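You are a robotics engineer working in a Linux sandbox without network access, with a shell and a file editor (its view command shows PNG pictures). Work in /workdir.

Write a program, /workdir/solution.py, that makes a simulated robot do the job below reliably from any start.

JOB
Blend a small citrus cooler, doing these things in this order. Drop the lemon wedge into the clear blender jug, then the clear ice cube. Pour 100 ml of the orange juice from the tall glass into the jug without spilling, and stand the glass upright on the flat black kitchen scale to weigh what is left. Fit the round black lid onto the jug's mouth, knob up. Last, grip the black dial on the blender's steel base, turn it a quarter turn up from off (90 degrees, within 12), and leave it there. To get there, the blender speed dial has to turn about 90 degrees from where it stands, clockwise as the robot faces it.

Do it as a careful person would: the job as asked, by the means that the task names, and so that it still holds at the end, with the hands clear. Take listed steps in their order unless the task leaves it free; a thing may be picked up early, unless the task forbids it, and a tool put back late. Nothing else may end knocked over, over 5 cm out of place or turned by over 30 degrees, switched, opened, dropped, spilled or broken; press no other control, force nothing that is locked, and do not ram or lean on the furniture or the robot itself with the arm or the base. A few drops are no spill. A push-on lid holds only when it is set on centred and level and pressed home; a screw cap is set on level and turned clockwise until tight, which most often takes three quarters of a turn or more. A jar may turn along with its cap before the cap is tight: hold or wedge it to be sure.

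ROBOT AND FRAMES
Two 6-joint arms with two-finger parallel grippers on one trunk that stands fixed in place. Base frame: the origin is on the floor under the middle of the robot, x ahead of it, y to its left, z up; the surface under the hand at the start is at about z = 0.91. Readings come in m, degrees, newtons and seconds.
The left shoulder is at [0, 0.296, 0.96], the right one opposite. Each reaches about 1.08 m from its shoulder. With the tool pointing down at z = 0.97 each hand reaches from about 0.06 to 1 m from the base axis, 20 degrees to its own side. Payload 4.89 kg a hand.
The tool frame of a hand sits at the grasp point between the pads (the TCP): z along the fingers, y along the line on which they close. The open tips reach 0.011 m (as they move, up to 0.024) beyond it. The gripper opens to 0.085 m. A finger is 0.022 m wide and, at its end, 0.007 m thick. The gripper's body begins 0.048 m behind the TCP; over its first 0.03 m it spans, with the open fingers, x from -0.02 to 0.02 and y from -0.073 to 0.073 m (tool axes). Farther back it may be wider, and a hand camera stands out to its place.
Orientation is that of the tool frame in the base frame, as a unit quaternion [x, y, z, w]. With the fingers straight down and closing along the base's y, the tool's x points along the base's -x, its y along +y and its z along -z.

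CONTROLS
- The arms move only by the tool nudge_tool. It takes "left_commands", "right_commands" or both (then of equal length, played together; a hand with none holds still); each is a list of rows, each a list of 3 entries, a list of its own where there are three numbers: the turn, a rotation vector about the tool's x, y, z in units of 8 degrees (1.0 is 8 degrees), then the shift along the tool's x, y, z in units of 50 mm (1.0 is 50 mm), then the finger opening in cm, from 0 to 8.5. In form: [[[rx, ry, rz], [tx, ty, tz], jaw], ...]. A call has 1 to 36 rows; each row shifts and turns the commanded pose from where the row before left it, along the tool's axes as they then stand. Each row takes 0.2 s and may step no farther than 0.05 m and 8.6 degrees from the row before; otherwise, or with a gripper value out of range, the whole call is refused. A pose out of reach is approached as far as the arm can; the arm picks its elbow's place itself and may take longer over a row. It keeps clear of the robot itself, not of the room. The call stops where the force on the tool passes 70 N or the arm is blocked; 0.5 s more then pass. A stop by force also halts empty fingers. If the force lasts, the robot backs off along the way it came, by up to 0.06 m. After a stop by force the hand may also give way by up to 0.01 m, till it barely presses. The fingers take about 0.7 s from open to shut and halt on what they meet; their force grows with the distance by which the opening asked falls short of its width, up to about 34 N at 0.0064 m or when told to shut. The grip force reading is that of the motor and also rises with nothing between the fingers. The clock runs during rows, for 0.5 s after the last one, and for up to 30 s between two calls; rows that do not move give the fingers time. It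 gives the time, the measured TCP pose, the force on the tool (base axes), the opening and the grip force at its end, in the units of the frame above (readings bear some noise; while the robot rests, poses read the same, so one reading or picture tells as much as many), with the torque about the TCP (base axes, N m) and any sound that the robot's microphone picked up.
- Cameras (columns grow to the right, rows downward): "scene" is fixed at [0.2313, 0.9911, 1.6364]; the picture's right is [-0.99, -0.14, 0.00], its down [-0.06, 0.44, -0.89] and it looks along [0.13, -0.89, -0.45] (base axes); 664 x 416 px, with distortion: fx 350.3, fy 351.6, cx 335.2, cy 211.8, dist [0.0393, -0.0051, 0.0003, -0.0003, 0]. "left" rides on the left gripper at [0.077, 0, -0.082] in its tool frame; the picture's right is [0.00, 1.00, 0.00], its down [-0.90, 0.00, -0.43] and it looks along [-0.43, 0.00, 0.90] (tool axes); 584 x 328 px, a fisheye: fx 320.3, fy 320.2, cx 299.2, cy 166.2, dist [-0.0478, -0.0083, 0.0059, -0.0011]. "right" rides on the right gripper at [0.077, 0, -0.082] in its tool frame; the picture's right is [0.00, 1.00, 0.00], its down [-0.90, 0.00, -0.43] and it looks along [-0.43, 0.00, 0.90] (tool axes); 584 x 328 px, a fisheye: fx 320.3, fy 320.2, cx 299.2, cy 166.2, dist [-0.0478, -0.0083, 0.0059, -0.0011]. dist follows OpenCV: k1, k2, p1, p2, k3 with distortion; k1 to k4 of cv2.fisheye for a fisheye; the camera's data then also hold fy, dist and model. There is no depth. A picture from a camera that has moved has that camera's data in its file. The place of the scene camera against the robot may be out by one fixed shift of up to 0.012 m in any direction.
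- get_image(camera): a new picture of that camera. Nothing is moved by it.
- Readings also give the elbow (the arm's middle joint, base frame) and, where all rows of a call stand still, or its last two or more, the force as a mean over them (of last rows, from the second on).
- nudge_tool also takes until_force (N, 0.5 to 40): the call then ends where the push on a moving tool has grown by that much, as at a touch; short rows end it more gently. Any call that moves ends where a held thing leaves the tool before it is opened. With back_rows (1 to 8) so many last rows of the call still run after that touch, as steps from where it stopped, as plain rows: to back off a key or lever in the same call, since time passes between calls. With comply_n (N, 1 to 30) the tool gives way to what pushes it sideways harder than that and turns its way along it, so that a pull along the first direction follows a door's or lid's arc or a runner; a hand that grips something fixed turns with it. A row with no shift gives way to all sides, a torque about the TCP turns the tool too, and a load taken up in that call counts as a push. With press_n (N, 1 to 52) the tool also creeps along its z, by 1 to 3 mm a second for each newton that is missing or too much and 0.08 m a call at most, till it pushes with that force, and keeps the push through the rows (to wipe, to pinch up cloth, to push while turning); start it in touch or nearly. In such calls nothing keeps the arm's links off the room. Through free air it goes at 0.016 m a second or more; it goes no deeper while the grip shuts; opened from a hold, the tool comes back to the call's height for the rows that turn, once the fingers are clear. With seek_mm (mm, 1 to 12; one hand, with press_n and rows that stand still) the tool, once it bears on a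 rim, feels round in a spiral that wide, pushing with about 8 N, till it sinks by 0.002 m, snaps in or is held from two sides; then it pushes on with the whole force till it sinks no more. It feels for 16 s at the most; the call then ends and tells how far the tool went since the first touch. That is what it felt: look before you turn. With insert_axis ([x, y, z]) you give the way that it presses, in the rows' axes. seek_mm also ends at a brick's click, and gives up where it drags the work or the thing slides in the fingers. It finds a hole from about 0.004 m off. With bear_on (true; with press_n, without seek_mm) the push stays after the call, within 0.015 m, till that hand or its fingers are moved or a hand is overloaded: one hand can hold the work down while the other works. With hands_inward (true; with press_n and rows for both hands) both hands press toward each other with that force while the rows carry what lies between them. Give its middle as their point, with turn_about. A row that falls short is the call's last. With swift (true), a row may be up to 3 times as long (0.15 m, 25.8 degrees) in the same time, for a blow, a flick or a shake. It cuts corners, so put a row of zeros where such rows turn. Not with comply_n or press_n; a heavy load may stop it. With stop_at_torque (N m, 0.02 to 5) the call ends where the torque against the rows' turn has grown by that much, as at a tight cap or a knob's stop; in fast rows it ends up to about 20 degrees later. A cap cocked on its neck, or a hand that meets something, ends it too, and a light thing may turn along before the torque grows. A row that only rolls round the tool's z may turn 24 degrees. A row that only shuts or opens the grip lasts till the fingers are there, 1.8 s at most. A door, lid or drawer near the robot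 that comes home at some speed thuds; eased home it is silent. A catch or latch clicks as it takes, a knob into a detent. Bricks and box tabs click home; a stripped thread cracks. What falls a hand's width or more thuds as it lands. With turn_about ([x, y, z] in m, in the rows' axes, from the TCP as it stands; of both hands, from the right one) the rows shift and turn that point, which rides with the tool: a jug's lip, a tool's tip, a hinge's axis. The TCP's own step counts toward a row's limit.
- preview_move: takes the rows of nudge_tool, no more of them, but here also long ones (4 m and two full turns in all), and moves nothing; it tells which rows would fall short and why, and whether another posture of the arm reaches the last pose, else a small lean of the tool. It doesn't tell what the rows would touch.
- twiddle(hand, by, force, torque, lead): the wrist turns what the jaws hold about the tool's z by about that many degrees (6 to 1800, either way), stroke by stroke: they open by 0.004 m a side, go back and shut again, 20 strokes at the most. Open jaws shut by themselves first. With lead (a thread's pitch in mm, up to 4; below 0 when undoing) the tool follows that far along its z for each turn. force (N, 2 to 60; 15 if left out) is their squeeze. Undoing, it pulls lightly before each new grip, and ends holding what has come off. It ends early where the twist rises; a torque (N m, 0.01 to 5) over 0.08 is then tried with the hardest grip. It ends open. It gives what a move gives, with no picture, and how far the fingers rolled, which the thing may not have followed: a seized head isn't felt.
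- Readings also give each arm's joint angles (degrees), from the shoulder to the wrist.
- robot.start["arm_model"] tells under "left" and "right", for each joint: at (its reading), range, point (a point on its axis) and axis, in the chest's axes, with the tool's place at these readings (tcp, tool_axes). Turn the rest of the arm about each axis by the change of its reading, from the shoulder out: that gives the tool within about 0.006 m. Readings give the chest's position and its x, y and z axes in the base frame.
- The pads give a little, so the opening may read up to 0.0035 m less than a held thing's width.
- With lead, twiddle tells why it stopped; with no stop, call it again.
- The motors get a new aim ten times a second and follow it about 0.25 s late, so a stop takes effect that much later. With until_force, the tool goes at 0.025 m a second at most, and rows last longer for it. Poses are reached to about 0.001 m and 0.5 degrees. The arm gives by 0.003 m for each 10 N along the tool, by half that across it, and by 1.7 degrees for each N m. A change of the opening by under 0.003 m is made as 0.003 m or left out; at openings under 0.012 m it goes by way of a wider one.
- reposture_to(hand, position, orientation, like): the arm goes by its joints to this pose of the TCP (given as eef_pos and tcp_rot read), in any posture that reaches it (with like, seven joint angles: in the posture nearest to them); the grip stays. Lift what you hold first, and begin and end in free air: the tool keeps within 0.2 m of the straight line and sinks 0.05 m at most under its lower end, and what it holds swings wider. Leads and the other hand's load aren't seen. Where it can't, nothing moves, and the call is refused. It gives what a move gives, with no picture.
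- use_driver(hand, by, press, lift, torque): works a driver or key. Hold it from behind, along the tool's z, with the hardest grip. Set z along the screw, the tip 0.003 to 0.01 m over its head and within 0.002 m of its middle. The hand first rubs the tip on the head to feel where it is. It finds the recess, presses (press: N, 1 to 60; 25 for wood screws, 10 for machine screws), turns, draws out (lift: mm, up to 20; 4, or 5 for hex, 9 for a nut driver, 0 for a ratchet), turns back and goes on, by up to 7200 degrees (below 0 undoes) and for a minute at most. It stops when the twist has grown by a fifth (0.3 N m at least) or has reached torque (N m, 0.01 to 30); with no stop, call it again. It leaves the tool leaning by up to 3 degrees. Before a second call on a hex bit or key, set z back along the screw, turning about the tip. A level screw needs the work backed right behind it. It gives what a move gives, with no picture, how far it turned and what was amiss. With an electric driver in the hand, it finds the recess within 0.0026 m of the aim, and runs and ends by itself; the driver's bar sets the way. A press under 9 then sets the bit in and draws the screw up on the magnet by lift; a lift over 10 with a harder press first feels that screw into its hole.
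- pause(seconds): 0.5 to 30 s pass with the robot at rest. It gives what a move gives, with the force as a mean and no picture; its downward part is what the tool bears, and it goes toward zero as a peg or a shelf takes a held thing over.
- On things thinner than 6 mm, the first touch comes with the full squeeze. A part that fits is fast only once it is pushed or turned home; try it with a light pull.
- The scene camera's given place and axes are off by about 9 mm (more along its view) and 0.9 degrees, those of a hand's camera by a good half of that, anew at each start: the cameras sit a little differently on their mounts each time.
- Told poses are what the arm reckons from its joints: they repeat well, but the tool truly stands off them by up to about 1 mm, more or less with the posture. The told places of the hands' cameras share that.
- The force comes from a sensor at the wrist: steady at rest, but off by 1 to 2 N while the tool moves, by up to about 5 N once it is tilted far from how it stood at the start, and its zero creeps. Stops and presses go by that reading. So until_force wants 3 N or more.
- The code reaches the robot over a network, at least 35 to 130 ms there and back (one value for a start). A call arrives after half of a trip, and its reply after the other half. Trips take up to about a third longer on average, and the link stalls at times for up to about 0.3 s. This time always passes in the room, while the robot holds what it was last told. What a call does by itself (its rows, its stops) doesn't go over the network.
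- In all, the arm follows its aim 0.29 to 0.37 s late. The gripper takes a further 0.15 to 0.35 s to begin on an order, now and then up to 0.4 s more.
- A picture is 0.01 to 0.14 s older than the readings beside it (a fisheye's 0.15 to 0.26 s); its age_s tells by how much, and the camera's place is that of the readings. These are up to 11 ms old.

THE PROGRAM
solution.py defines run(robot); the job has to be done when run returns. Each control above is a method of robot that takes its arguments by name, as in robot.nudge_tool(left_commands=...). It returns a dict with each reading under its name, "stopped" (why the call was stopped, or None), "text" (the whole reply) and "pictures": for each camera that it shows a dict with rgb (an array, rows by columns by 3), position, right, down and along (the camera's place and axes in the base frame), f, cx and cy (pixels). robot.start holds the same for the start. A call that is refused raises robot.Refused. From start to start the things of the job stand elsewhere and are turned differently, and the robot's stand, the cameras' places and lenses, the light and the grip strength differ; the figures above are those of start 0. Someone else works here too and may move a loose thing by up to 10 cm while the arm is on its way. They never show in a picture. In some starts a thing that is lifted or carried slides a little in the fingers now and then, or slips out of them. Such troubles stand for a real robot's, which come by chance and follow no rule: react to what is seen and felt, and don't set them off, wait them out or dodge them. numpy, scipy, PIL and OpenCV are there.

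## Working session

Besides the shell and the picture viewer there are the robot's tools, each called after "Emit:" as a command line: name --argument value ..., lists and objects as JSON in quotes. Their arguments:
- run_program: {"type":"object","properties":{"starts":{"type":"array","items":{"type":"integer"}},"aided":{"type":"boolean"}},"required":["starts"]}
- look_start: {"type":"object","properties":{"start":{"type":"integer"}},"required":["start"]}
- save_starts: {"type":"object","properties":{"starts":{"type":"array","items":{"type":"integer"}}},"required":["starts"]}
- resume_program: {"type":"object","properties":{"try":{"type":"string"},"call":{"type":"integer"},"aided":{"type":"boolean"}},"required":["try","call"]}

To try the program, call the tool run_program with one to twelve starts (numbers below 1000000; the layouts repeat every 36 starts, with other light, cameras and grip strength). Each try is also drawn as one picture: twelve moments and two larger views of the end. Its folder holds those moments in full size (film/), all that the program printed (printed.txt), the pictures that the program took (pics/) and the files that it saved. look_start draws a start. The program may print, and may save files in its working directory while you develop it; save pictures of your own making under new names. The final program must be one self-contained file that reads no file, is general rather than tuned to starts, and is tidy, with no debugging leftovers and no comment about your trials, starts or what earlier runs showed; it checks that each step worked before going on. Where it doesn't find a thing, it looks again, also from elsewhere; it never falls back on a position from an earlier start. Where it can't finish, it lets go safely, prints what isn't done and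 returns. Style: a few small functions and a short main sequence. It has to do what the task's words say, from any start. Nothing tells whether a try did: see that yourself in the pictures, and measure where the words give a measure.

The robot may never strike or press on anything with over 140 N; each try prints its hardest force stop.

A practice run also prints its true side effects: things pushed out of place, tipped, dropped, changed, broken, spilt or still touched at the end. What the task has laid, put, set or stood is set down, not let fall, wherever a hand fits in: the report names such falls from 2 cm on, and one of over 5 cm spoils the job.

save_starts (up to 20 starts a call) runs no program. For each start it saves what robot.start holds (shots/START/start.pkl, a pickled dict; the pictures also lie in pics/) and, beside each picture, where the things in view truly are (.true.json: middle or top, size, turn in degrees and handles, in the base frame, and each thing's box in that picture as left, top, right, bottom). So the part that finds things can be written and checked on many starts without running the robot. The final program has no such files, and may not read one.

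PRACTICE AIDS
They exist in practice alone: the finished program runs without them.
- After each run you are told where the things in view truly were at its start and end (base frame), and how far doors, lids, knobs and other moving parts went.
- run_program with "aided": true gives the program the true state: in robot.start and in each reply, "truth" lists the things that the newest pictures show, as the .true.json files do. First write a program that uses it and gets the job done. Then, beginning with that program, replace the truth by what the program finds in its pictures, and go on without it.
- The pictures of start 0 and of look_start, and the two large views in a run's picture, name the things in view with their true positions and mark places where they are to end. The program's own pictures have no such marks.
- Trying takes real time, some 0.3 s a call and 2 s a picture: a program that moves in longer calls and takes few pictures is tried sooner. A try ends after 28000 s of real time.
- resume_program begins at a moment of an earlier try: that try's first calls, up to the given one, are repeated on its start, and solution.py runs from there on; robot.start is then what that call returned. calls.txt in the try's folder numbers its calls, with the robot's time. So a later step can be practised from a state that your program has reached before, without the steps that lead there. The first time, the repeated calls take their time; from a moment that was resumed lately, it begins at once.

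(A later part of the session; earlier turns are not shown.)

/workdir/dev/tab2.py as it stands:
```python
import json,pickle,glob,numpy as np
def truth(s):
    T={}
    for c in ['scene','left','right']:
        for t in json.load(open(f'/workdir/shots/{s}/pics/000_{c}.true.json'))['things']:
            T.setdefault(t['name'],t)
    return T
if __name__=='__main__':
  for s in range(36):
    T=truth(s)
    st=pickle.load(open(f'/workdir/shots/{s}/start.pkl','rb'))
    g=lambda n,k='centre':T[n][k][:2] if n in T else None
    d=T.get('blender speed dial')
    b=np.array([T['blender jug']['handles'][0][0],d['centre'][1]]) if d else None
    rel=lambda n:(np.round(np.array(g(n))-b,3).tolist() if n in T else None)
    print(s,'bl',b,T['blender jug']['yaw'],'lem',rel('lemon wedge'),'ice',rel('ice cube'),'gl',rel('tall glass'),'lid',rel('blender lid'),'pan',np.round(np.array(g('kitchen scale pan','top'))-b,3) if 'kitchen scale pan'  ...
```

```bash
cd /workdir && cat dev/h1.py dev/mock.py dev/t4.py dev/data.py dev/v1.py; ls dev runs; python3 dev/tab2.py
```

```text
import pickle, time, traceback
class Dev:
    def __init__(s, robot):
        s.r=robot; s.start=robot.start; s.Refused=robot.Refused; s.T={}; s.log=[]; s.last=robot.start; s.n=0; s.out=open('dev.txt','w'); s.note(robot.start)
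    def say(s,*a): print('%d %.0f'%(s.n,s.last['t']),*a,file=s.out,flush=True)
    def note(s,rep):
        if 'left_eef_pos' in rep: s.last=rep
        for t in rep.get('truth') or []: s.T[t['name']]=t
        for cam,pic in (rep.get('pictures') or {}).items():
            if cam=='scene': continue
            tag='/'.join(f.name for f in traceback.extract_stack() if f.name in STEPS)
            s.log.append(dict(tag=tag,hand=cam,pic=dict(pic,rgb=np.asarray(pic['rgb'],np.uint8)),p=s.last[cam+'_eef_pos'],q=s.last[cam+'_tcp_rot'],gap=s.last[cam+'_finger_gap'],t=s.last['t'],truth=dict(s.T)))
            s.say('pic',len(s.log)-1,cam,tag)
        return rep
    def __getattr__(s,n):
        def call(**k):
            s.n+=1; rep=s.note(getattr(s.r,n)(**k))
            extra=[l for l in rep['text'].split('\n') if l and not l.startswith(('left_','right_','chest','t:','left joints','right joints','taken'))]
            opts={a:b for a,b in k.items() if a in('until_force','press_n','seek_mm')}
            h='left' if 'left_commands' in k else 'right'
            if extra or opts or (n=='nudge_tool' and len(k[h+'_commands'])==1): s.say(' >',h,opts,rep.get(h+'_eef_pos'),rep.get(h+'_finger_gap'),rep.get(h+'_wrist_force'),[e[:130] for e in extra])
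            return rep
        return call
    def save(s):
        with open('log.pkl','wb') as f: pickle.dump(s.log,f)
STEPS='survey find inspect has_moved overlook drop_in_jug take_glass depth_in_hand stand_on_scale fit_lid_on_jug lid_in_hand turn_dial'.split()
np.set_printoptions(precision=4,suppress=True,linewidth=200)
def trace(dev):
    import builtins
    g=globals(); names=dict(lemon='lemon wedge',ice='ice cube',juice='tall glass',lid='blender lid')
    def wrap(n):
        f=g[n]
        def w(*a,**k):
            r=f(*a,**k); e=''
            if n[4:] in names and names[n[4:]] in dev.T and r[0] is not None: e='err %s'%((r[0][:2]-dev.T[names[n[4:]]]['centre'][:2])*1000).round(1)
            if n=='plan_pinch': dev.say('  ',n,r[0].name,r[1].p,r[1].R[:,2].round(2),r[1].R[:,0].round(2),r[2])
            else: dev.say('  ',n,len(a[0]) if isinstance(a[0],list) else '',*((r[0],round(r[1],2)) if isinstance(r,tuple) else (r,)),e)
            return r
        g[n]=w
    for n in 'fit_blender fit_scale fit_lid fit_juice fit_lemon fit_ice fit_pointer plan_pinch fit_depth juice_in_glass'.split(): wrap(n)
    for k,v in FINDERS.items(): FINDERS[k]=(g[v[0].__name__],*v[1:])
    g['print']=lambda *a,**k:(builtins.print(*a,**k) if k else (builtins.print(*a),dev.say('PRINT',*a)))
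job=run
def run(robot):
    dev=Dev(robot); trace(dev)
    try: job(dev)
    finally: dev.say('end'); dev.save()
"kinematic stand-in for the robot: checks limits with the real arm model, no pictures"
import sys,pickle,numpy as np; sys.path.insert(0,'/workdir/dev')
from scipy.spatial.transform import Rotation as Rot
from kin import fk,ik,AM
from tab2 import truth
class Refused(Exception): pass
class Mock:
    Refused=Refused
    def __init__(s,n,check=True):
        s.start=pickle.load(open(f'/workdir/shots/{n}/start.pkl','rb')); s.T=truth(n); s.start['truth']=list(s.T.values()); s.st={k:v for k,v in s.start.items() if k!='pictures'}; s.st['text']=''; s.check=check; s.warn=set(); s.hold={}
    def nudge_tool(s,**k):
        s.st=dict(s.st)
        for h in('left','right'):
            rows=k.get(h+'_commands')
            if not rows: continue
            assert len(rows)<=36
            p=np.array(s.st[h+'_eef_pos']);R=Rot.from_quat(s.st[h+'_tcp_rot']).as_matrix(); q=np.array(s.st[h+'_joint angles'],float)
            for r,t,j in rows:
                assert np.linalg.norm(r)*8<=8.6 and np.linalg.norm(t)<=1 and 0<=j<=8.5+1e-9,(r,t,j)
                p=p+R@np.array(t)*.05; R=R@Rot.from_rotvec(np.radians(np.array(r)*8)).as_matrix()
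                s.st['t']+=0.2 if 'until_force' not in k else max(0.2,np.linalg.norm(t)*2)
                if s.check:
                    q0=q.copy(); q0[3]=max(q0[3],8); q,e=ik(h,p,R,q0); rg=np.array(AM[h]['range'])
                    if e>0.02 or np.any(q<rg[:,0]-.5) or np.any(q>rg[:,1]+.5): print('  LIMIT',h,p.round(3),q.round(),round(e,3))
            s.st[h+'_eef_pos']=p.tolist(); s.st[h+'_tcp_rot']=Rot.from_matrix(R).as_quat().tolist(); s.st[h+'_joint angles']=q.tolist()
            if j>0: s.hold[h]=None
            elif not s.hold.get(h): s.hold[h]=0.03 if p[2]<0.948 else 0.0515 if p[2]<0.97 else 0.0336 if abs(p[1]-s.T['blender speed dial']['centre'][1])<0.01 else 0.0624
            s.st[h+'_finger_gap']=s.hold[h] or j/100
        s.st['t']+=0.6
        return s.st
    def reposture_to(s,hand,position,orientation,like):
        s.st=dict(s.st); q,e=ik(hand,np.array(position),Rot.from_quat(orientation).as_matrix(),like); s.st['t']+=5
        s.st.update({hand+'_eef_pos':position,hand+'_tcp_rot':orientation,hand+'_joint angles':q.tolist()}); return s.st
    def get_image(s,camera): return dict(text='',pictures={camera:s.start['pictures'][camera]})
    def pause(s,seconds): s.st['t']+=seconds; return s.st
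from data import *
from mock import Mock
import time
def kit(n):
    r=Mock(n); k=Kitchen(r); T=r.T; B=np.array(T['blender speed dial']['pivot'][:2])+[0.081,0]
    k.places=dict(blender=B,scale=np.r_[B+[-0.022,-0.32],0],lid=np.array(T['blender lid']['centre'][:2]),glass=np.r_[T['tall glass']['centre'][:2],0.08])
    return r,k
if __name__=='__main__':
  for n in (373,229):
    r,k=kit(n); a=k.right; bl=k.blocks(); g=Pose(np.array([0.3,-0.12,1.44]),a.pose.R)
    print(a.clearance([a.pose,g],bl))
    for z in (0.97,1.07,1.12,1.2,1.3,1.4): print(z,[a.clearance([Pose(np.array([x,y,z]),a.pose.R) for x in (0.63,0.57,0.5,0.42,0.34)],bl).round(3) for y in (-0.135,-0.08,-0.2)])
import sys,glob,pickle,os,types,numpy as np
sys.path[:0]=['/workdir/dev']
from show import tile
src=''.join(open(f).read() for f in sorted(glob.glob('/workdir/src/*.py')))
exec(compile(src,'src','exec'))
np.set_printoptions(precision=4,suppress=True,linewidth=200)
RUNS=sorted(f.split('/')[-2] for f in glob.glob('/workdir/runs/00[89]*/log.pkl'))
def pose_of(e): return Pose(np.array(e['p']),Rotation.from_quat(e['q']).as_matrix())
def load(run,fresh=False):
    log=pickle.load(open(f'/workdir/runs/{run}/log.pkl','rb')); cache=f'/workdir/dev/cache_{run}.pkl'
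    if fresh or not os.path.exists(cache):
        pickle.dump({e['hand']:camera_mount(View(e['pic'],pose_of(e),e['gap'],np.zeros(6))) for e in log[:2]},open(cache,'wb'))
    M=pickle.load(open(cache,'rb')); out=[]
    for i,e in enumerate(log):
        v=View(e['pic'],pose_of(e),e['gap'],M[e['hand']]); v.tag,v.hand,v.T,v.i,v.run,v.raw,v.gap,v.mount,v.pic=e['tag'],e['hand'],e['truth'],i,run,e['pic']['rgb'],e['gap'],M[e['hand']],e['pic']
        v.B=np.r_[np.array(log[-1]['truth']['blender speed dial']['pivot'][:2])+[0.081,0],0]; out.append(v)
    return out
def draw(v,outlines,scale=1,img=None,color=(0,255,0)):
    im=cv2.resize((v.raw[:,:,::-1] if img is None else img).astype(np.uint8),None,fx=scale,fy=scale,interpolation=cv2.INTER_CUBIC)
    for o in outlines:
        s,n=v.edges(o)
        for a,b in zip(s.reshape(-1,2),n.reshape(-1,2)): cv2.line(im,tuple(np.int32(((a+.5)*scale-.5)*16)),tuple(np.int32(((a+.5+b*2)*scale-.5)*16)),color,1,cv2.LINE_AA,4)
    return im
def things(T,B,skip=()):
    B=B[:2]
    b=[block(B,0.087,1.06),block(B,0.07,1.268),block(B+[-0.095,0],0.018,1.013,bottom=0.975),
       block(B+[0,-0.08],0.012,1.25,(0,0.03),1.115),block(B+[0.118,0.418],0.09,1.13),block(B+[0.118,0.31],0.025,1.11),block(B+[0.02,0.36],0.02,0.96),
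       block(B+[-0.15,0.515],0.045,0.99,(0,0.015)),block(B+[-0.022,-0.32],0,0.93,(0.11,0.085))]
    b.append(block(T['tall glass']['centre'],0.033,1.06))
    b+=[block(T['blender lid']['centre'],0.074,0.935),block(T['blender lid']['centre'],0.026,0.95)]
    if 'lemon' not in skip and T['lemon wedge']['centre'][2]<1: b.append(block(T['lemon wedge']['centre'],0.036,0.93))
    return b
def lemon_truth(t):
    c=np.array(t['corners']); i,j=np.unravel_index(np.linalg.norm(c[:,None]-c,axis=-1).argmax(),(len(c),len(c)))
    return np.r_[t['centre'][:2],heading_of(c[i]-c[j])]
def shot(n):
    import json
    st=pickle.load(open(f'/workdir/shots/{n}/start.pkl','rb')); T={}; V=[]
    for c in ['scene','left','right']:
        for t in json.load(open(f'/workdir/shots/{n}/pics/000_{c}.true.json'))['things']: T.setdefault(t['name'],t)
    for h in('left','right'):
        v=View(st['pictures'][h],Pose(np.array(st[h+'_eef_pos']),Rotation.from_quat(st[h+'_tcp_rot']).as_matrix()),st[h+'_finger_gap'],np.zeros(6))
        v.mount=camera_mount(v); v.remount(v.mount); v.raw=st['pictures'][h]['rgb']; V.append(v)
    return V,T,np.array(T['blender speed dial']['pivot'][:2])+[0.081,0]
SHOTS=sorted(map(int,os.listdir('/workdir/shots')))
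from data import *
ims=[];lab=[]
for run in sys.argv[1].split(','):
    log=pickle.load(open(f'/workdir/runs/{run}/log.pkl','rb'))
    for i,e in enumerate(log):
        if e['tag'] in sys.argv[4:] or str(i) in sys.argv[4:]: ims.append(e['pic']['rgb'][:,:,::-1]); lab.append(f"{run[9:]} {i} {e['tag']}")
cv2.imwrite('v.png',tile(ims,int(sys.argv[2]),float(sys.argv[3]),lab))
dev:
base.py
cache_008_start13.pkl
cache_008_start19.pkl
cache_008_start22.pkl
cache_008_start27.pkl
cache_009_start361.pkl
cache_009_start362.pkl
cache_009_start367.pkl
cache_009_start368.pkl
cache_009_start369.pkl
cache_009_start371.pkl
cache_009_start373.pkl
cache_009_start376.pkl
cache_009_start378.pkl
cache_009_start384.pkl
cache_009_start390.pkl
cache_009_start391.pkl
cam.py
data.py
e1.py
e2.py
e3.py
e4.py
f1.py
f2.py
f3.py
fing.pkl
g1.py
g2.py
h1.py
joint.pkl
kin.py
m0.png
m1.png
m2.png
m3.png
m4.png
m5.png
mock.py
mock.txt
mont.py
o.py
o1
o2
p1.py
p10.py
p11.py
p12.py
p13.py
p14.py
p15.py
p16.py
p17.py
p2.py
p3.py
p4.py
p5.py
p6.py
p7.py
p8.py
p9.py
poses.py
show.py
t1.py
t2.py
t3.py
t4.py
tab.py
tab.txt
tab2.py
v.png
v1.py
v2.png

runs:
003_start9
004_start5
005_start5
006_start5
007_start3
008_start13
008_start19
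008_start22
008_start27
009_start361
009_start362
009_start367
009_start368
009_start369
009_start371
009_start373
009_start376
009_start378
009_start384
009_start390
009_start391
011_start24
011_start373
011_start5
011_start9
0 bl [0.55 0.02] -90.0 lem [-0.178, -0.173] ice [-0.162, -0.023] gl [-0.06, -0.17] lid [-0.124, 0.342] pan [-0.004 -0.32 ] Rz 1.4758 1.4747 []
1 bl [0.6  0.02] -90.0 lem [-0.198, -0.13] ice [-0.165, 0.244] gl [-0.191, -0.211] lid [-0.174, 0.356] pan [-0.004 -0.32 ] Rz 1.4758 1.4756 []
2 bl [0.6  0.07] -90.0 lem [-0.212, -0.268] ice [-0.199, 0.285] gl [-0.14, -0.151] lid [-0.182, 0.069] pan [-0.004 -0.32 ] Rz 1.2296 1.4756 []
3 bl [0.65 0.02] -90.0 lem [-0.147, -0.046] ice [-0.146, 0.052] gl [-0.06, -0.17] lid [-0.141, 0.227] pan [-0.004 -0.32 ] Rz 1.4754 1.4754 []
4 bl [0.65 0.12] -90.0 lem [-0.208, -0.29] ice [-0.137, -0.021] gl [-0.126, -0.148] lid [-0.13, 0.244] pan [-0.004 -0.32 ] Rz 1.2297 1.4755 []
5 bl [0.55 0.02] -90.0 lem [-0.182, -0.106] ice [-0.165, 0.09] gl [-0.06, -0.17] lid [-0.096, 0.229] pan [-0.004 -0.32 ] Rz 1.4752 1.4755 []
6 bl [0.6  0.02] -90.0 lem [-0.158, -0.09] ice [-0.099, 0.269] gl [-0.024, -0.176] lid [-0.12, 0.13] pan [-0.004 -0.32 ] Rz 1.4757 1.4753 []
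7 bl [0.6  0.07] -90.0 lem [-0.215, -0.088] ice [-0.119, -0.095] gl [-0.197, -0.215] lid [-0.1, 0.217] pan [-0.004 -0.32 ] Rz 1.4755 1.4761 []
8 bl [0.55 0.07] -90.0 lem [-0.21, -0.082] ice [-0.013, 0.133] gl [-0.09, -0.178] lid [-0.167, 0.2] pan [-0.004 -0.32 ] Rz 1.2294 1.4756 []
9 bl [0.6  0.02] -90.0 lem [0.021, -0.158] ice [-0.176, 0.187] gl [-0.142, -0.073] lid [-0.129, 0.337] pan [-0.004 -0.32 ] Rz 1.4755 1.4757 []
10 bl [0.65 0.07] -90.0 lem [-0.158, -0.037] ice [-0.225, -0.052] gl [-0.203, -0.215] lid [-0.168, 0.221] pan [-0.004 -0.32 ] Rz 1.4757 1.4759 []
11 bl [0.6  0.12] -90.0 lem [-0.18, -0.161] ice [-0.001, 0.184] gl [-0.016, -0.179] lid [-0.12, 0.13] pan [-0.004 -0.32 ] Rz 1.2299 1.4762 []
12 bl [0.55 0.07] -90.0 lem [-0.204, -0.173] ice [-0.166, -0.013] gl [-0.078, -0.18] lid [-0.117, 0.311] pan [-0.004 -0.32 ] Rz 1.4749 1.476 []
13 bl [0.55 0.12] -90.0 lem [0.054, -0.135] ice [0.001, 0.195] gl [-0.06, -0.17] lid [-0.177, 0.236] pan [-0.004 -0.32 ] Rz 1.4758 1.4763 []
14 bl [0.65 0.07] -90.0 lem [-0.191, -0.217] ice [-0.123, 0.074] gl [-0.068, -0.186] lid [-0.135, 0.298] pan [-0.004 -0.32 ] Rz 1.2297 1.4759 []
15 bl [0.6  0.07] -90.0 lem [-0.202, -0.004] ice [-0.131, -0.091] gl [-0.144, -0.174] lid [-0.054, 0.181] pan [-0.004 -0.32 ] Rz 1.4755 1.4756 []
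16 bl [0.6  0.07] -90.0 lem [-0.18, -0.285] ice [-0.172, 0.012] gl [-0.06, -0.17] lid [-0.173, 0.188] pan [-0.004 -0.32 ] Rz 1.4757 1.4752 []
17 bl [0.55 0.07] -90.0 lem [-0.137, -0.126] ice [-0.21, 0.015] gl [-0.06, -0.17] lid [-0.104, 0.227] pan [-0.004 -0.32 ] Rz 1.4757 1.476 []
18 bl [0.6  0.02] -90.0 lem [-0.139, -0.108] ice [-0.224, 0.08] gl [-0.06, -0.17] lid [-0.142, 0.244] pan [-0.004 -0.32 ] Rz 1.4753 1.2297 ['kettle lid', 'kettle switch', 'kettle', 'enamel mug', 'kettle base']
19 bl [0.6  0.07] -90.0 lem [-0.164, -0.036] ice [0.024, 0.113] gl [-0.031, -0.176] lid [-0.115, 0.257] pan [-0.004 -0.32 ] Rz 1.23 1.4758 []
20 bl [0.6  0.12] -90.0 lem [-0.144, -0.122] ice [-0.161, 0.244] gl [-0.06, -0.17] lid [-0.12, 0.13] pan [-0.004 -0.32 ] Rz 1.2296 1.476 []
21 bl [0.65 0.12] -90.0 lem [-0.201, -0.154] ice [-0.17, -0.067] gl [-0.019, -0.183] lid [-0.112, 0.238] pan [-0.004 -0.32 ] Rz 1.2297 1.4757 []
22 bl [0.6  0.02] -90.0 lem [-0.148, -0.155] ice [-0.204, 0.231] gl [-0.039, -0.17] lid [-0.093, 0.173] pan [-0.004 -0.32 ] Rz 1.4756 1.4756 []
23 bl [0.65 0.07] -90.0 lem [-0.162, -0.078] ice [-0.146, -0.15] gl [-0.042, -0.177] lid [-0.134, 0.203] pan [-0.004 -0.32 ] Rz 1.2298 1.4761 []
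24 bl [0.55 0.02] -90.0 lem [-0.165, -0.271] ice [-0.2, 0.238] gl [-0.06, -0.17] lid [-0.08, 0.224] pan [-0.004 -0.32 ] Rz 1.2292 1.476 ['blender cord', 'blender plug']
25 bl [0.6  0.07] -90.0 lem [-0.217, -0.073] ice [-0.226, 0.048] gl [-0.044, -0.178] lid [-0.096, 0.264] pan [-0.004 -0.32 ] Rz 1.4756 1.476 []
26 bl [0.65 0.12] -90.0 lem [-0.159, -0.113] ice [-0.183, -0.18] gl [-0.058, -0.182] lid [-0.096, 0.216] pan [-0.004 -0.32 ] Rz 1.4752 1.476 []
27 bl [0.6  0.07] -90.0 lem [-0.194, -0.063] ice [-0.114, -0.069] gl [-0.144, -0.155] lid [-0.142, 0.25] pan [-0.004 -0.32 ] Rz 1.2305 1.4757 []
28 bl [0.6  0.07] -90.0 lem [-0.208, -0.279] ice [-0.206, -0.156] gl [-0.06, -0.17] lid [-0.16, 0.352] pan [-0.004 -0.32 ] Rz 1.4754 1.4756 []
29 bl [0.6  0.07] -90.0 lem [-0.193, -0.247] ice [-0.124, -0.015] gl [-0.06, -0.17] lid [-0.15, 0.287] pan [-0.004 -0.32 ] Rz 1.4755 1.4757 []
30 bl [0.6  0.07] -90.0 lem [-0.198, -0.273] ice [-0.219, -0.155] gl [-0.134, -0.07] lid [-0.091, 0.192] pan [-0.004 -0.32 ] Rz 1.4754 1.4755 []
31 bl [0.65 0.07] -90.0 lem [-0.231, -0.358] ice [-0.227, -0.127] gl [-0.151, -0.135] lid [-0.099, 0.316] pan [-0.004 -0.32 ] Rz 1.2288 1.4757 []
32 bl [0.6  0.07] -90.0 lem [-0.181, -0.053] ice [-0.141, 0.271] gl [-0.016, -0.183] lid [-0.023, 0.185] pan [-0.004 -0.32 ] Rz 1.2295 1.4753 []
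33 bl [0.55 0.07] -90.0 lem [-0.175, -0.026] ice [-0.166, -0.139] gl [-0.192, -0.219] lid [-0.157, 0.23] pan [-0.004 -0.32 ] Rz 1.2297 1.4759 []
34 bl [0.55 0.07] -90.0 lem [-0.203, -0.051] ice [-0.13, -0.03] gl [-0.027, -0.184] lid [-0.096, 0.255] pan [-0.004 -0.32 ] Rz 1.4758 1.4757 []
35 bl [0.55 0.02] -90.0 lem [-0.186, -0.041] ice [-0.207, -0.1] gl [-0.031, -0.18] lid [-0.153, 0.287] pan [-0.004 -0.32 ] Rz 1.2294 1.4756 ['blender cord', 'blender plug']
```

```bash
cd /workdir && cat runs/011_start5/dev.txt | cut -c1-220; cat runs/011_start5/printed.txt | tail -20; cat runs/011_start373/dev.txt | cut -c1-200 | head -20
```

```text
0 0 pic 0 right 
0 0 pic 1 left 
0 0    fit_blender 2 [0.5516 0.019 ] 0.48 
0 0    fit_scale 2 [ 0.5283 -0.302  -0.1875] 0.71 
0 0    fit_lid 2 [0.4536 0.2478] 0.95 err [-0.4 -1.2]
0 0    fit_juice 2 [ 0.4928 -0.1545  0.077 ] 0.56 err [ 2.8 -4.5]
4 9 pic 2 left survey
6 11 pic 3 right survey
6 11    fit_blender 4 [0.5514 0.019 ] 0.49 
6 11    fit_scale 4 [ 0.5291 -0.3017  0.    ] 0.69 
6 11    fit_lid 4 [0.4536 0.2482] 0.96 err [-0.4 -0.8]
6 11    fit_juice 4 [ 0.4904 -0.1525  0.0808] 0.61 err [ 0.4 -2.5]
6 11    fit_lemon 4 [  0.3694  -0.0864 275.1225] 0.74 err [ 1.4 -0.4]
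6 11    fit_ice 4 [ 0.3854  0.1098 33.    ] 0.16 err [ 0.4 -0.2]
9 22 pic 4 left survey/find
9 22    fit_ice 5 [ 0.3839  0.1095 18.    ] 0.4 err [-1.1 -0.5]
9 22    plan_pinch right [ 0.3694 -0.0864  0.9354] [-0.  0. -1.] [ 0.09 -1.   -0.  ] 0.056
13 30 pic 5 right drop_in_jug/inspect
13 30    fit_lemon 1 [  0.3676  -0.087  -84.728 ] 0.58 err [-0.4 -1. ]
13 30    plan_pinch right [ 0.3676 -0.087   0.9354] [-0.  0. -1.] [ 0.09 -1.   -0.  ] 0.056
14 32  > right {} [0.3449, -0.0782, 1.0304] 0.0564 [-0.3, -0.9, 1.4] []
17 38 pic 6 right drop_in_jug/has_moved
17 38    fit_lemon 1 [  0.3682  -0.0861 275.1048] 1.0 err [ 0.2 -0.1]
19 41  > right {'until_force': 5} [0.3672, -0.0861, 0.9348] 0.0564 [-1.0, 0.2, 0.9] []
20 43  > right {} [0.3672, -0.0861, 0.9353] 0.0192 [-0.7, 0.1, 2.1] []
24 52  > right {} [0.5521, 0.0192, 1.2995] 0.0504 [-0.2, -0.1, 2.5] ['heard: thud']
26 55  > right {} [0.5509, 0.019, 1.35] 0.0852 [-0.5, 0.1, 1.7] []
29 58 pic 7 left drop_in_jug/overlook
31 60 pic 8 right drop_in_jug/overlook
31 60    fit_scale 2 [ 0.5291 -0.3007  0.1875] 0.66 
31 60    fit_lid 2 [0.4536 0.2488] 0.94 err [-0.4 -0.2]
31 60    fit_juice 2 [ 0.4881 -0.1512  0.0818] 0.69 err [-1.9 -1.2]
31 60    plan_pinch left [0.3839 0.1095 0.9354] [ 0.  0. -1.] [-0.95 -0.31 -0.  ] 0.056
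34 66 pic 9 left drop_in_jug/inspect
34 66    fit_ice 1 [ 0.3829  0.1098 28.5   ] 0.59 err [-2.1 -0.2]
34 66    plan_pinch left [0.3829 0.1098 0.9354] [ 0. -0. -1.] [-0.48  0.88 -0.  ] 0.056
35 69  > left {} [0.3586, 0.118, 1.0311] 0.0564 [-0.5, -0.1, 0.5] []
38 72 pic 10 left drop_in_jug/has_moved
38 72    fit_ice 1 [ 0.3841  0.1105 25.5   ] 0.43 err [-0.9  0.5]
40 76  > left {'until_force': 5} [0.383, 0.1099, 0.935] 0.0564 [-0.1, 0.4, 0.5] []
41 77  > left {} [0.3829, 0.1099, 0.935] 0.0247 [-0.2, 0.5, 0.4] []
45 88  > left {} [0.5518, 0.0182, 1.3002] 0.0504 [-0.4, 0.1, 0.6] ['heard: thud']
47 91  > left {} [0.5518, 0.0183, 1.349] 0.0852 [-0.3, 0.2, 0.3] []
50 95 pic 11 left drop_in_jug/overlook
52 96 pic 12 right drop_in_jug/overlook
52 96    fit_scale 2 [ 0.5284 -0.301   0.    ] 0.66 
52 96    fit_lid 2 [0.4529 0.2486] 0.94 err [-1.1 -0.4]
52 96    fit_juice 2 [ 0.4871 -0.1515  0.082 ] 0.69 err [-2.9 -1.5]
54 98 pic 13 left take_glass/overlook
56 100 pic 14 right take_glass/overlook
56 100    fit_scale 2 [ 0.5281 -0.301   0.    ] 0.67 
56 100    fit_lid 2 [0.4529 0.2486] 0.94 err [-1.1 -0.4]
56 100    fit_juice 2 [ 0.4869 -0.1512  0.0823] 0.69 err [-3.1 -1.2]
60 109 pic 15 right take_glass
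60 109    fit_juice 1 [ 0.4879 -0.1502  0.081 ] 0.67 err [-2.1 -0.2]
63 111 pic 16 right take_glass
63 111    fit_juice 1 [ 0.4886 -0.15    0.0803] 0.61 err [-1.4  0. ]
65 116  > right {'until_force': 4} [0.4887, -0.1496, 0.9798] 0.0852 [-1.6, -2.8, 6.0] []
66 118  > right {} [0.4887, -0.1497, 0.9799] 0.0617 [-1.5, -2.6, 6.2] []
67 120    juice_in_glass  200.6652884566931 
67 120    juice_in_glass  200.6652884566931 
71 128 pic 17 right depth_in_hand
71 128    fit_depth  0.08040000000000004 0.61 
71 128    juice_in_glass  200.6652884566931 
77 147 pic 18 right depth_in_hand
77 147    fit_depth  0.052000000000000025 0.6 
77 147    juice_in_glass  125.72053955585038 
77 147    juice_in_glass  125.72053955585038 
80 150 pic 19 right depth_in_hand
80 150    fit_depth  0.052000000000000025 0.62 
80 150    juice_in_glass  125.72053955585038 
86 168 pic 20 right depth_in_hand
86 168    fit_depth  0.04100000000000002 0.61 
86 168    juice_in_glass  97.86615738742904 
86 168    juice_in_glass  97.86615738742904 
89 175 pic 21 right stand_on_scale/has_moved
89 175    fit_scale 1 [ 0.6331 -0.3605 -8.4375] 0.11 
91 182  > right {'until_force': 4} [0.5476, -0.3016, 0.9981] 0.0619 [-0.1, -4.0, 0.9] ["stopped in row 19 (right hand): the force on the tool changed by as much as was asked; the commanded pose now lies on the row's li"]
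92 183  > right {} [0.5476, -0.3016, 0.9982] 0.0852 [-0.2, -3.9, 4.9] []
95 186 pic 22 right stand_on_scale
95 186    fit_juice 1 [ 0.5464 -0.3042  0.04  ] 0.57 err [-1.6 -2.2]
95 186    juice_in_glass  95.74066443667965 
95 186 PRINT 105 ml of juice are in the jug.
98 190 pic 23 left fit_lid_on_jug/overlook
100 191 pic 24 right fit_lid_on_jug/overlook
100 191    fit_scale 2 [ 0.3999 -0.274   2.625 ] 0.22 
100 191    fit_lid 2 [0.4527 0.2493] 0.91 err [-1.3  0.3]
103 196 pic 25 left fit_lid_on_jug
103 196    fit_blender 1 [0.5484 0.0199] 0.52 
106 199 pic 26 left fit_lid_on_jug/inspect
106 199    fit_lid 1 [0.4533 0.2491] 0.89 err [-0.7  0.1]
107 200  > left {} [0.4292, 0.2579, 1.0306] 0.0751 [0.2, -0.3, 0.2] []
110 203 pic 27 left fit_lid_on_jug/has_moved
110 203    fit_lid 1 [0.4534 0.2493] 0.84 err [-0.6  0.3]
111 206  > left {'until_force': 5} [0.4538, 0.2493, 0.9553] 0.0751 [-0.1, 0.3, 0.8] []
112 208  > left {} [0.4539, 0.2494, 0.958] 0.0504 [-0.8, -0.1, 5.9] []
115 211 pic 28 left fit_lid_on_jug/lid_in_hand
115 211    fit_lid 1 [0.4538 0.2489] 0.77 err [-0.2 -0.1]
117 221  > left {'until_force': 8} [0.5484, 0.0218, 1.3004] 0.0504 [0.0, -0.5, 1.4] ["stopped in row 19 (left hand): the force on the tool changed by as much as was asked; the commanded pose now lies on the row's lin"]
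118 224  > left {'press_n': 25} [0.5482, 0.022, 1.3003] 0.0504 [2.5, -2.7, 24.2] []
119 226  > left {} [0.548, 0.0221, 1.3003] 0.0751 [-0.2, -0.7, 0.9] []
120 227 PRINT Trouble: the left hand did not get where it was sent (None).
121 228  > left {} [0.5394, 0.0266, 1.3279] 0.0852 [0.1, -0.3, -0.2] []
124 232 pic 29 left overlook
126 234 pic 30 right overlook
126 234    fit_scale 2 [ 0.4274 -0.4008 10.5   ] 0.18 
128 235 pic 31 left fit_lid_on_jug/overlook
130 236 pic 32 right fit_lid_on_jug/overlook
130 236    fit_scale 2 [ 0.4274 -0.4018  9.75  ] 0.18 
133 240 pic 33 left fit_lid_on_jug
133 240    fit_blender 1 [0.5488 0.0205] 0.52 
133 240 end
  File "solution.py", line 1187, in run
    try: job(dev)
         ~~~^^^^^
  File "solution.py", line 1134, in run
    while steps and persist(kitchen, *steps[0][1:], robot.Refused):
                    ~~~~~~~^^^^^^^^^^^^^^^^^^^^^^^^^^^^^^^^^^^^^^^
  File "solution.py", line 1116, in persist
    step(kitchen)
    ~~~~^^^^^^^^^
  File "solution.py", line 1056, in fit_lid_on_jug
    take_lid(kitchen)
    ~~~~~~~~^^^^^^^^^
  File "solution.py", line 1027, in take_lid
    kitchen.inspect(arm, "lid")
    ~~~~~~~~~~~~~~~^^^^^^^^^^^^
  File "solution.py", line 785, in inspect
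    before = self.places[name]
             ~~~~~~~~~~~^^^^^^
KeyError: 'lid'
0 0 pic 0 right 
0 0 pic 1 left 
0 0    fit_blender 2 [0.5519 0.1195] 0.52 
0 0    fit_scale 2 [ 0.5297 -0.2012 -0.375 ] 0.62 
0 0    fit_lid 2 [0.3728 0.3558] 0.91 err [-0.2 -0.2]
0 0    fit_juice 2 [ 0.4902 -0.0487  0.0868] 0.6 err [0.2 1.3]
0 0 PRINT Trouble: there is no clear way for the right hand.
0 0 PRINT Trouble: there is no clear way for the right hand.
0 0 PRINT Trouble: there is no clear way for the right hand.
0 0 PRINT Trouble: there is no clear way for the right hand.
1 32 PRINT Not done: find the things; drop the lemon wedge into the jug; drop the ice cube into the jug; pour the juice and stand the glass on the scale; fit the lid; turn the dial.
1 32 end
```

```bash
cd /workdir && cat runs/011_start5/calls.txt | cut -c1-140 | tail -75; ls shots; cat dev/kin.py
```

```text
59 108.9 s pause
60 109.0 s get_image
61 110.3 s nudge_tool
62 111.4 s pause
63 111.5 s get_image
64 112.7 s nudge_tool
65 115.8 s nudge_tool
66 117.7 s nudge_tool
67 119.8 s nudge_tool
68 125.1 s nudge_tool
69 127.2 s pause
70 128.3 s pause
71 128.4 s get_image
72 132.7 s nudge_tool
73 140.0 s nudge_tool
74 143.5 s nudge_tool
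75 145.6 s pause
76 146.7 s pause
77 146.8 s get_image
78 148.9 s pause
79 150.0 s pause
80 150.1 s get_image
81 154.4 s nudge_tool
82 161.7 s nudge_tool
83 165.2 s nudge_tool
84 167.3 s pause
85 168.4 s pause
86 168.5 s get_image
87 174.1 s nudge_tool
88 175.2 s pause
89 175.3 s get_image
90 177.5 s nudge_tool
91 181.9 s nudge_tool
92 183.2 s nudge_tool
93 185.3 s nudge_tool
94 186.4 s pause
95 186.5 s get_image
96 188.9 s nudge_tool
97 190.0 s pause
98 190.1 s get_image
99 191.2 s pause
100 191.3 s get_image
101 194.5 s nudge_tool
102 195.6 s pause
103 195.7 s get_image
104 197.8 s nudge_tool
105 198.9 s pause
106 199.0 s get_image
107 200.4 s nudge_tool
108 201.5 s nudge_tool
109 202.6 s pause
110 202.7 s get_image
111 205.6 s nudge_tool
112 207.9 s nudge_tool
113 209.6 s nudge_tool
114 210.7 s pause
115 210.8 s get_image
116 217.0 s nudge_tool
117 221.4 s nudge_tool
118 223.7 s nudge_tool
119 225.8 s nudge_tool
120 226.9 s nudge_tool
121 228.2 s nudge_tool
122 231.3 s nudge_tool
123 232.4 s pause
124 232.4 s get_image
125 233.6 s pause
126 233.7 s get_image
127 234.9 s pause
128 235.1 s get_image
129 236.2 s pause
130 236.3 s get_image
131 239.4 s nudge_tool
132 240.5 s pause
133 240.6 s get_image
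0
1
10
11
117
12
121
13
14
15
157
16
17
18
19
193
2
20
21
22
229
23
24
25
26
265
27
28
29
3
30
31
32
33
34
35
373
4
40
44
45
47
49
5
55
56
57
6
62
7
8
81
83
85
9
91
import pickle,numpy as np
from scipy.spatial.transform import Rotation as Rot
from scipy.optimize import least_squares
S=pickle.load(open('/workdir/shots/0/start.pkl','rb'))
AM=S['arm_model']; CH=np.array(S['chest position'])
def fk(hand,q,AM=AM):
    m=AM[hand]; R=np.eye(3); t=np.zeros(3); pts=[]
    for i in range(7):
        p=np.array(m['point'][i]); a=np.array(m['axis'][i])
        pts.append(R@p+t+CH)
        if i==2: continue
        r=Rot.from_rotvec(a/np.linalg.norm(a)*np.radians(q[i]-m['at'][i])).as_matrix()
        t=t+R@(p-r@p); R=R@r
    return R@np.array(m['tcp'])+t+CH, R@np.array(m['tool_axes']).T, np.array(pts)
def ik(hand,p,R,q0):
    idx=[0,1,3,4,5,6]
    def f(x):
        q=np.zeros(7);q[idx]=x
        a,b,_=fk(hand,q)
        return np.r_[(a-p)*5,Rot.from_matrix(b@R.T).as_rotvec()]
    r=least_squares(f,np.array(q0,float)[idx],method='lm')
    q=np.zeros(7);q[idx]=r.x
    return q,np.linalg.norm(r.fun)
def allik(hand,p,R,n=60):
    rng=np.random.default_rng(0); rg=np.array(AM[hand]['range']); out=[]
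    for k in range(n):
        q,e=ik(hand,p,R,rng.uniform(rg[:,0],rg[:,1]))
        if e>1e-4: continue
        mid=rg.mean(1); q=(q-mid+180)%360-180+mid; q[2]=0
        if np.any(q<rg[:,0]-1e-6) or np.any(q>rg[:,1]+1e-6): continue
        if not any(np.abs(q-o).max()<1 for o in out): out.append(q)
    return out
def ori(yaw,pitch,roll):
    "fingers along heading yaw, pitched down by pitch; roll 0 = camera on top/far side"
    y,p=np.radians([yaw,pitch])
    z=np.array([np.cos(y)*np.cos(p),np.sin(y)*np.cos(p),-np.sin(p)])
    x=np.array([np.cos(y)*np.sin(p),np.sin(y)*np.sin(p),np.cos(p)])
    return np.c_[x,np.cross(z,x),z]@Rot.from_euler('z',roll,degrees=True).as_matrix()
if __name__=='__main__':
    np.set_printoptions(precision=2,suppress=True,linewidth=200)
    for name,hand,p,o in [('glass','right',[.49,-.15,1.0],(0,0,0)),('glass','right',[.49,-.15,1.0],(0,30,0)),('glass','right',[.36,-.15,1.0],(0,0,0)),('glass','right',[.36,-.15,1.0],(0,30,0)),('glass','right',[.36,-.15,1.0],(30,30,0)),('scale','right',[.546,-.3,1.02],(0,30,0)),('scale','left',[.546,-.3,1.02],(-30,30,0)),('pour','right',[.55,-.1,1.3],(0,0,-75)),('dial','right',[.457,.02,.995],(0,3,0)),('dial','left',[.457,.02,.995],(0,3,0))]:
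        print(name,hand,p,o)
        for q in allik(hand,np.array(p),ori(*o)):
            print('   ',q,'elbow',fk(hand,q)[2][3],'w1',fk(hand,q)[2][4],'w2',fk(hand,q)[2][5])
```

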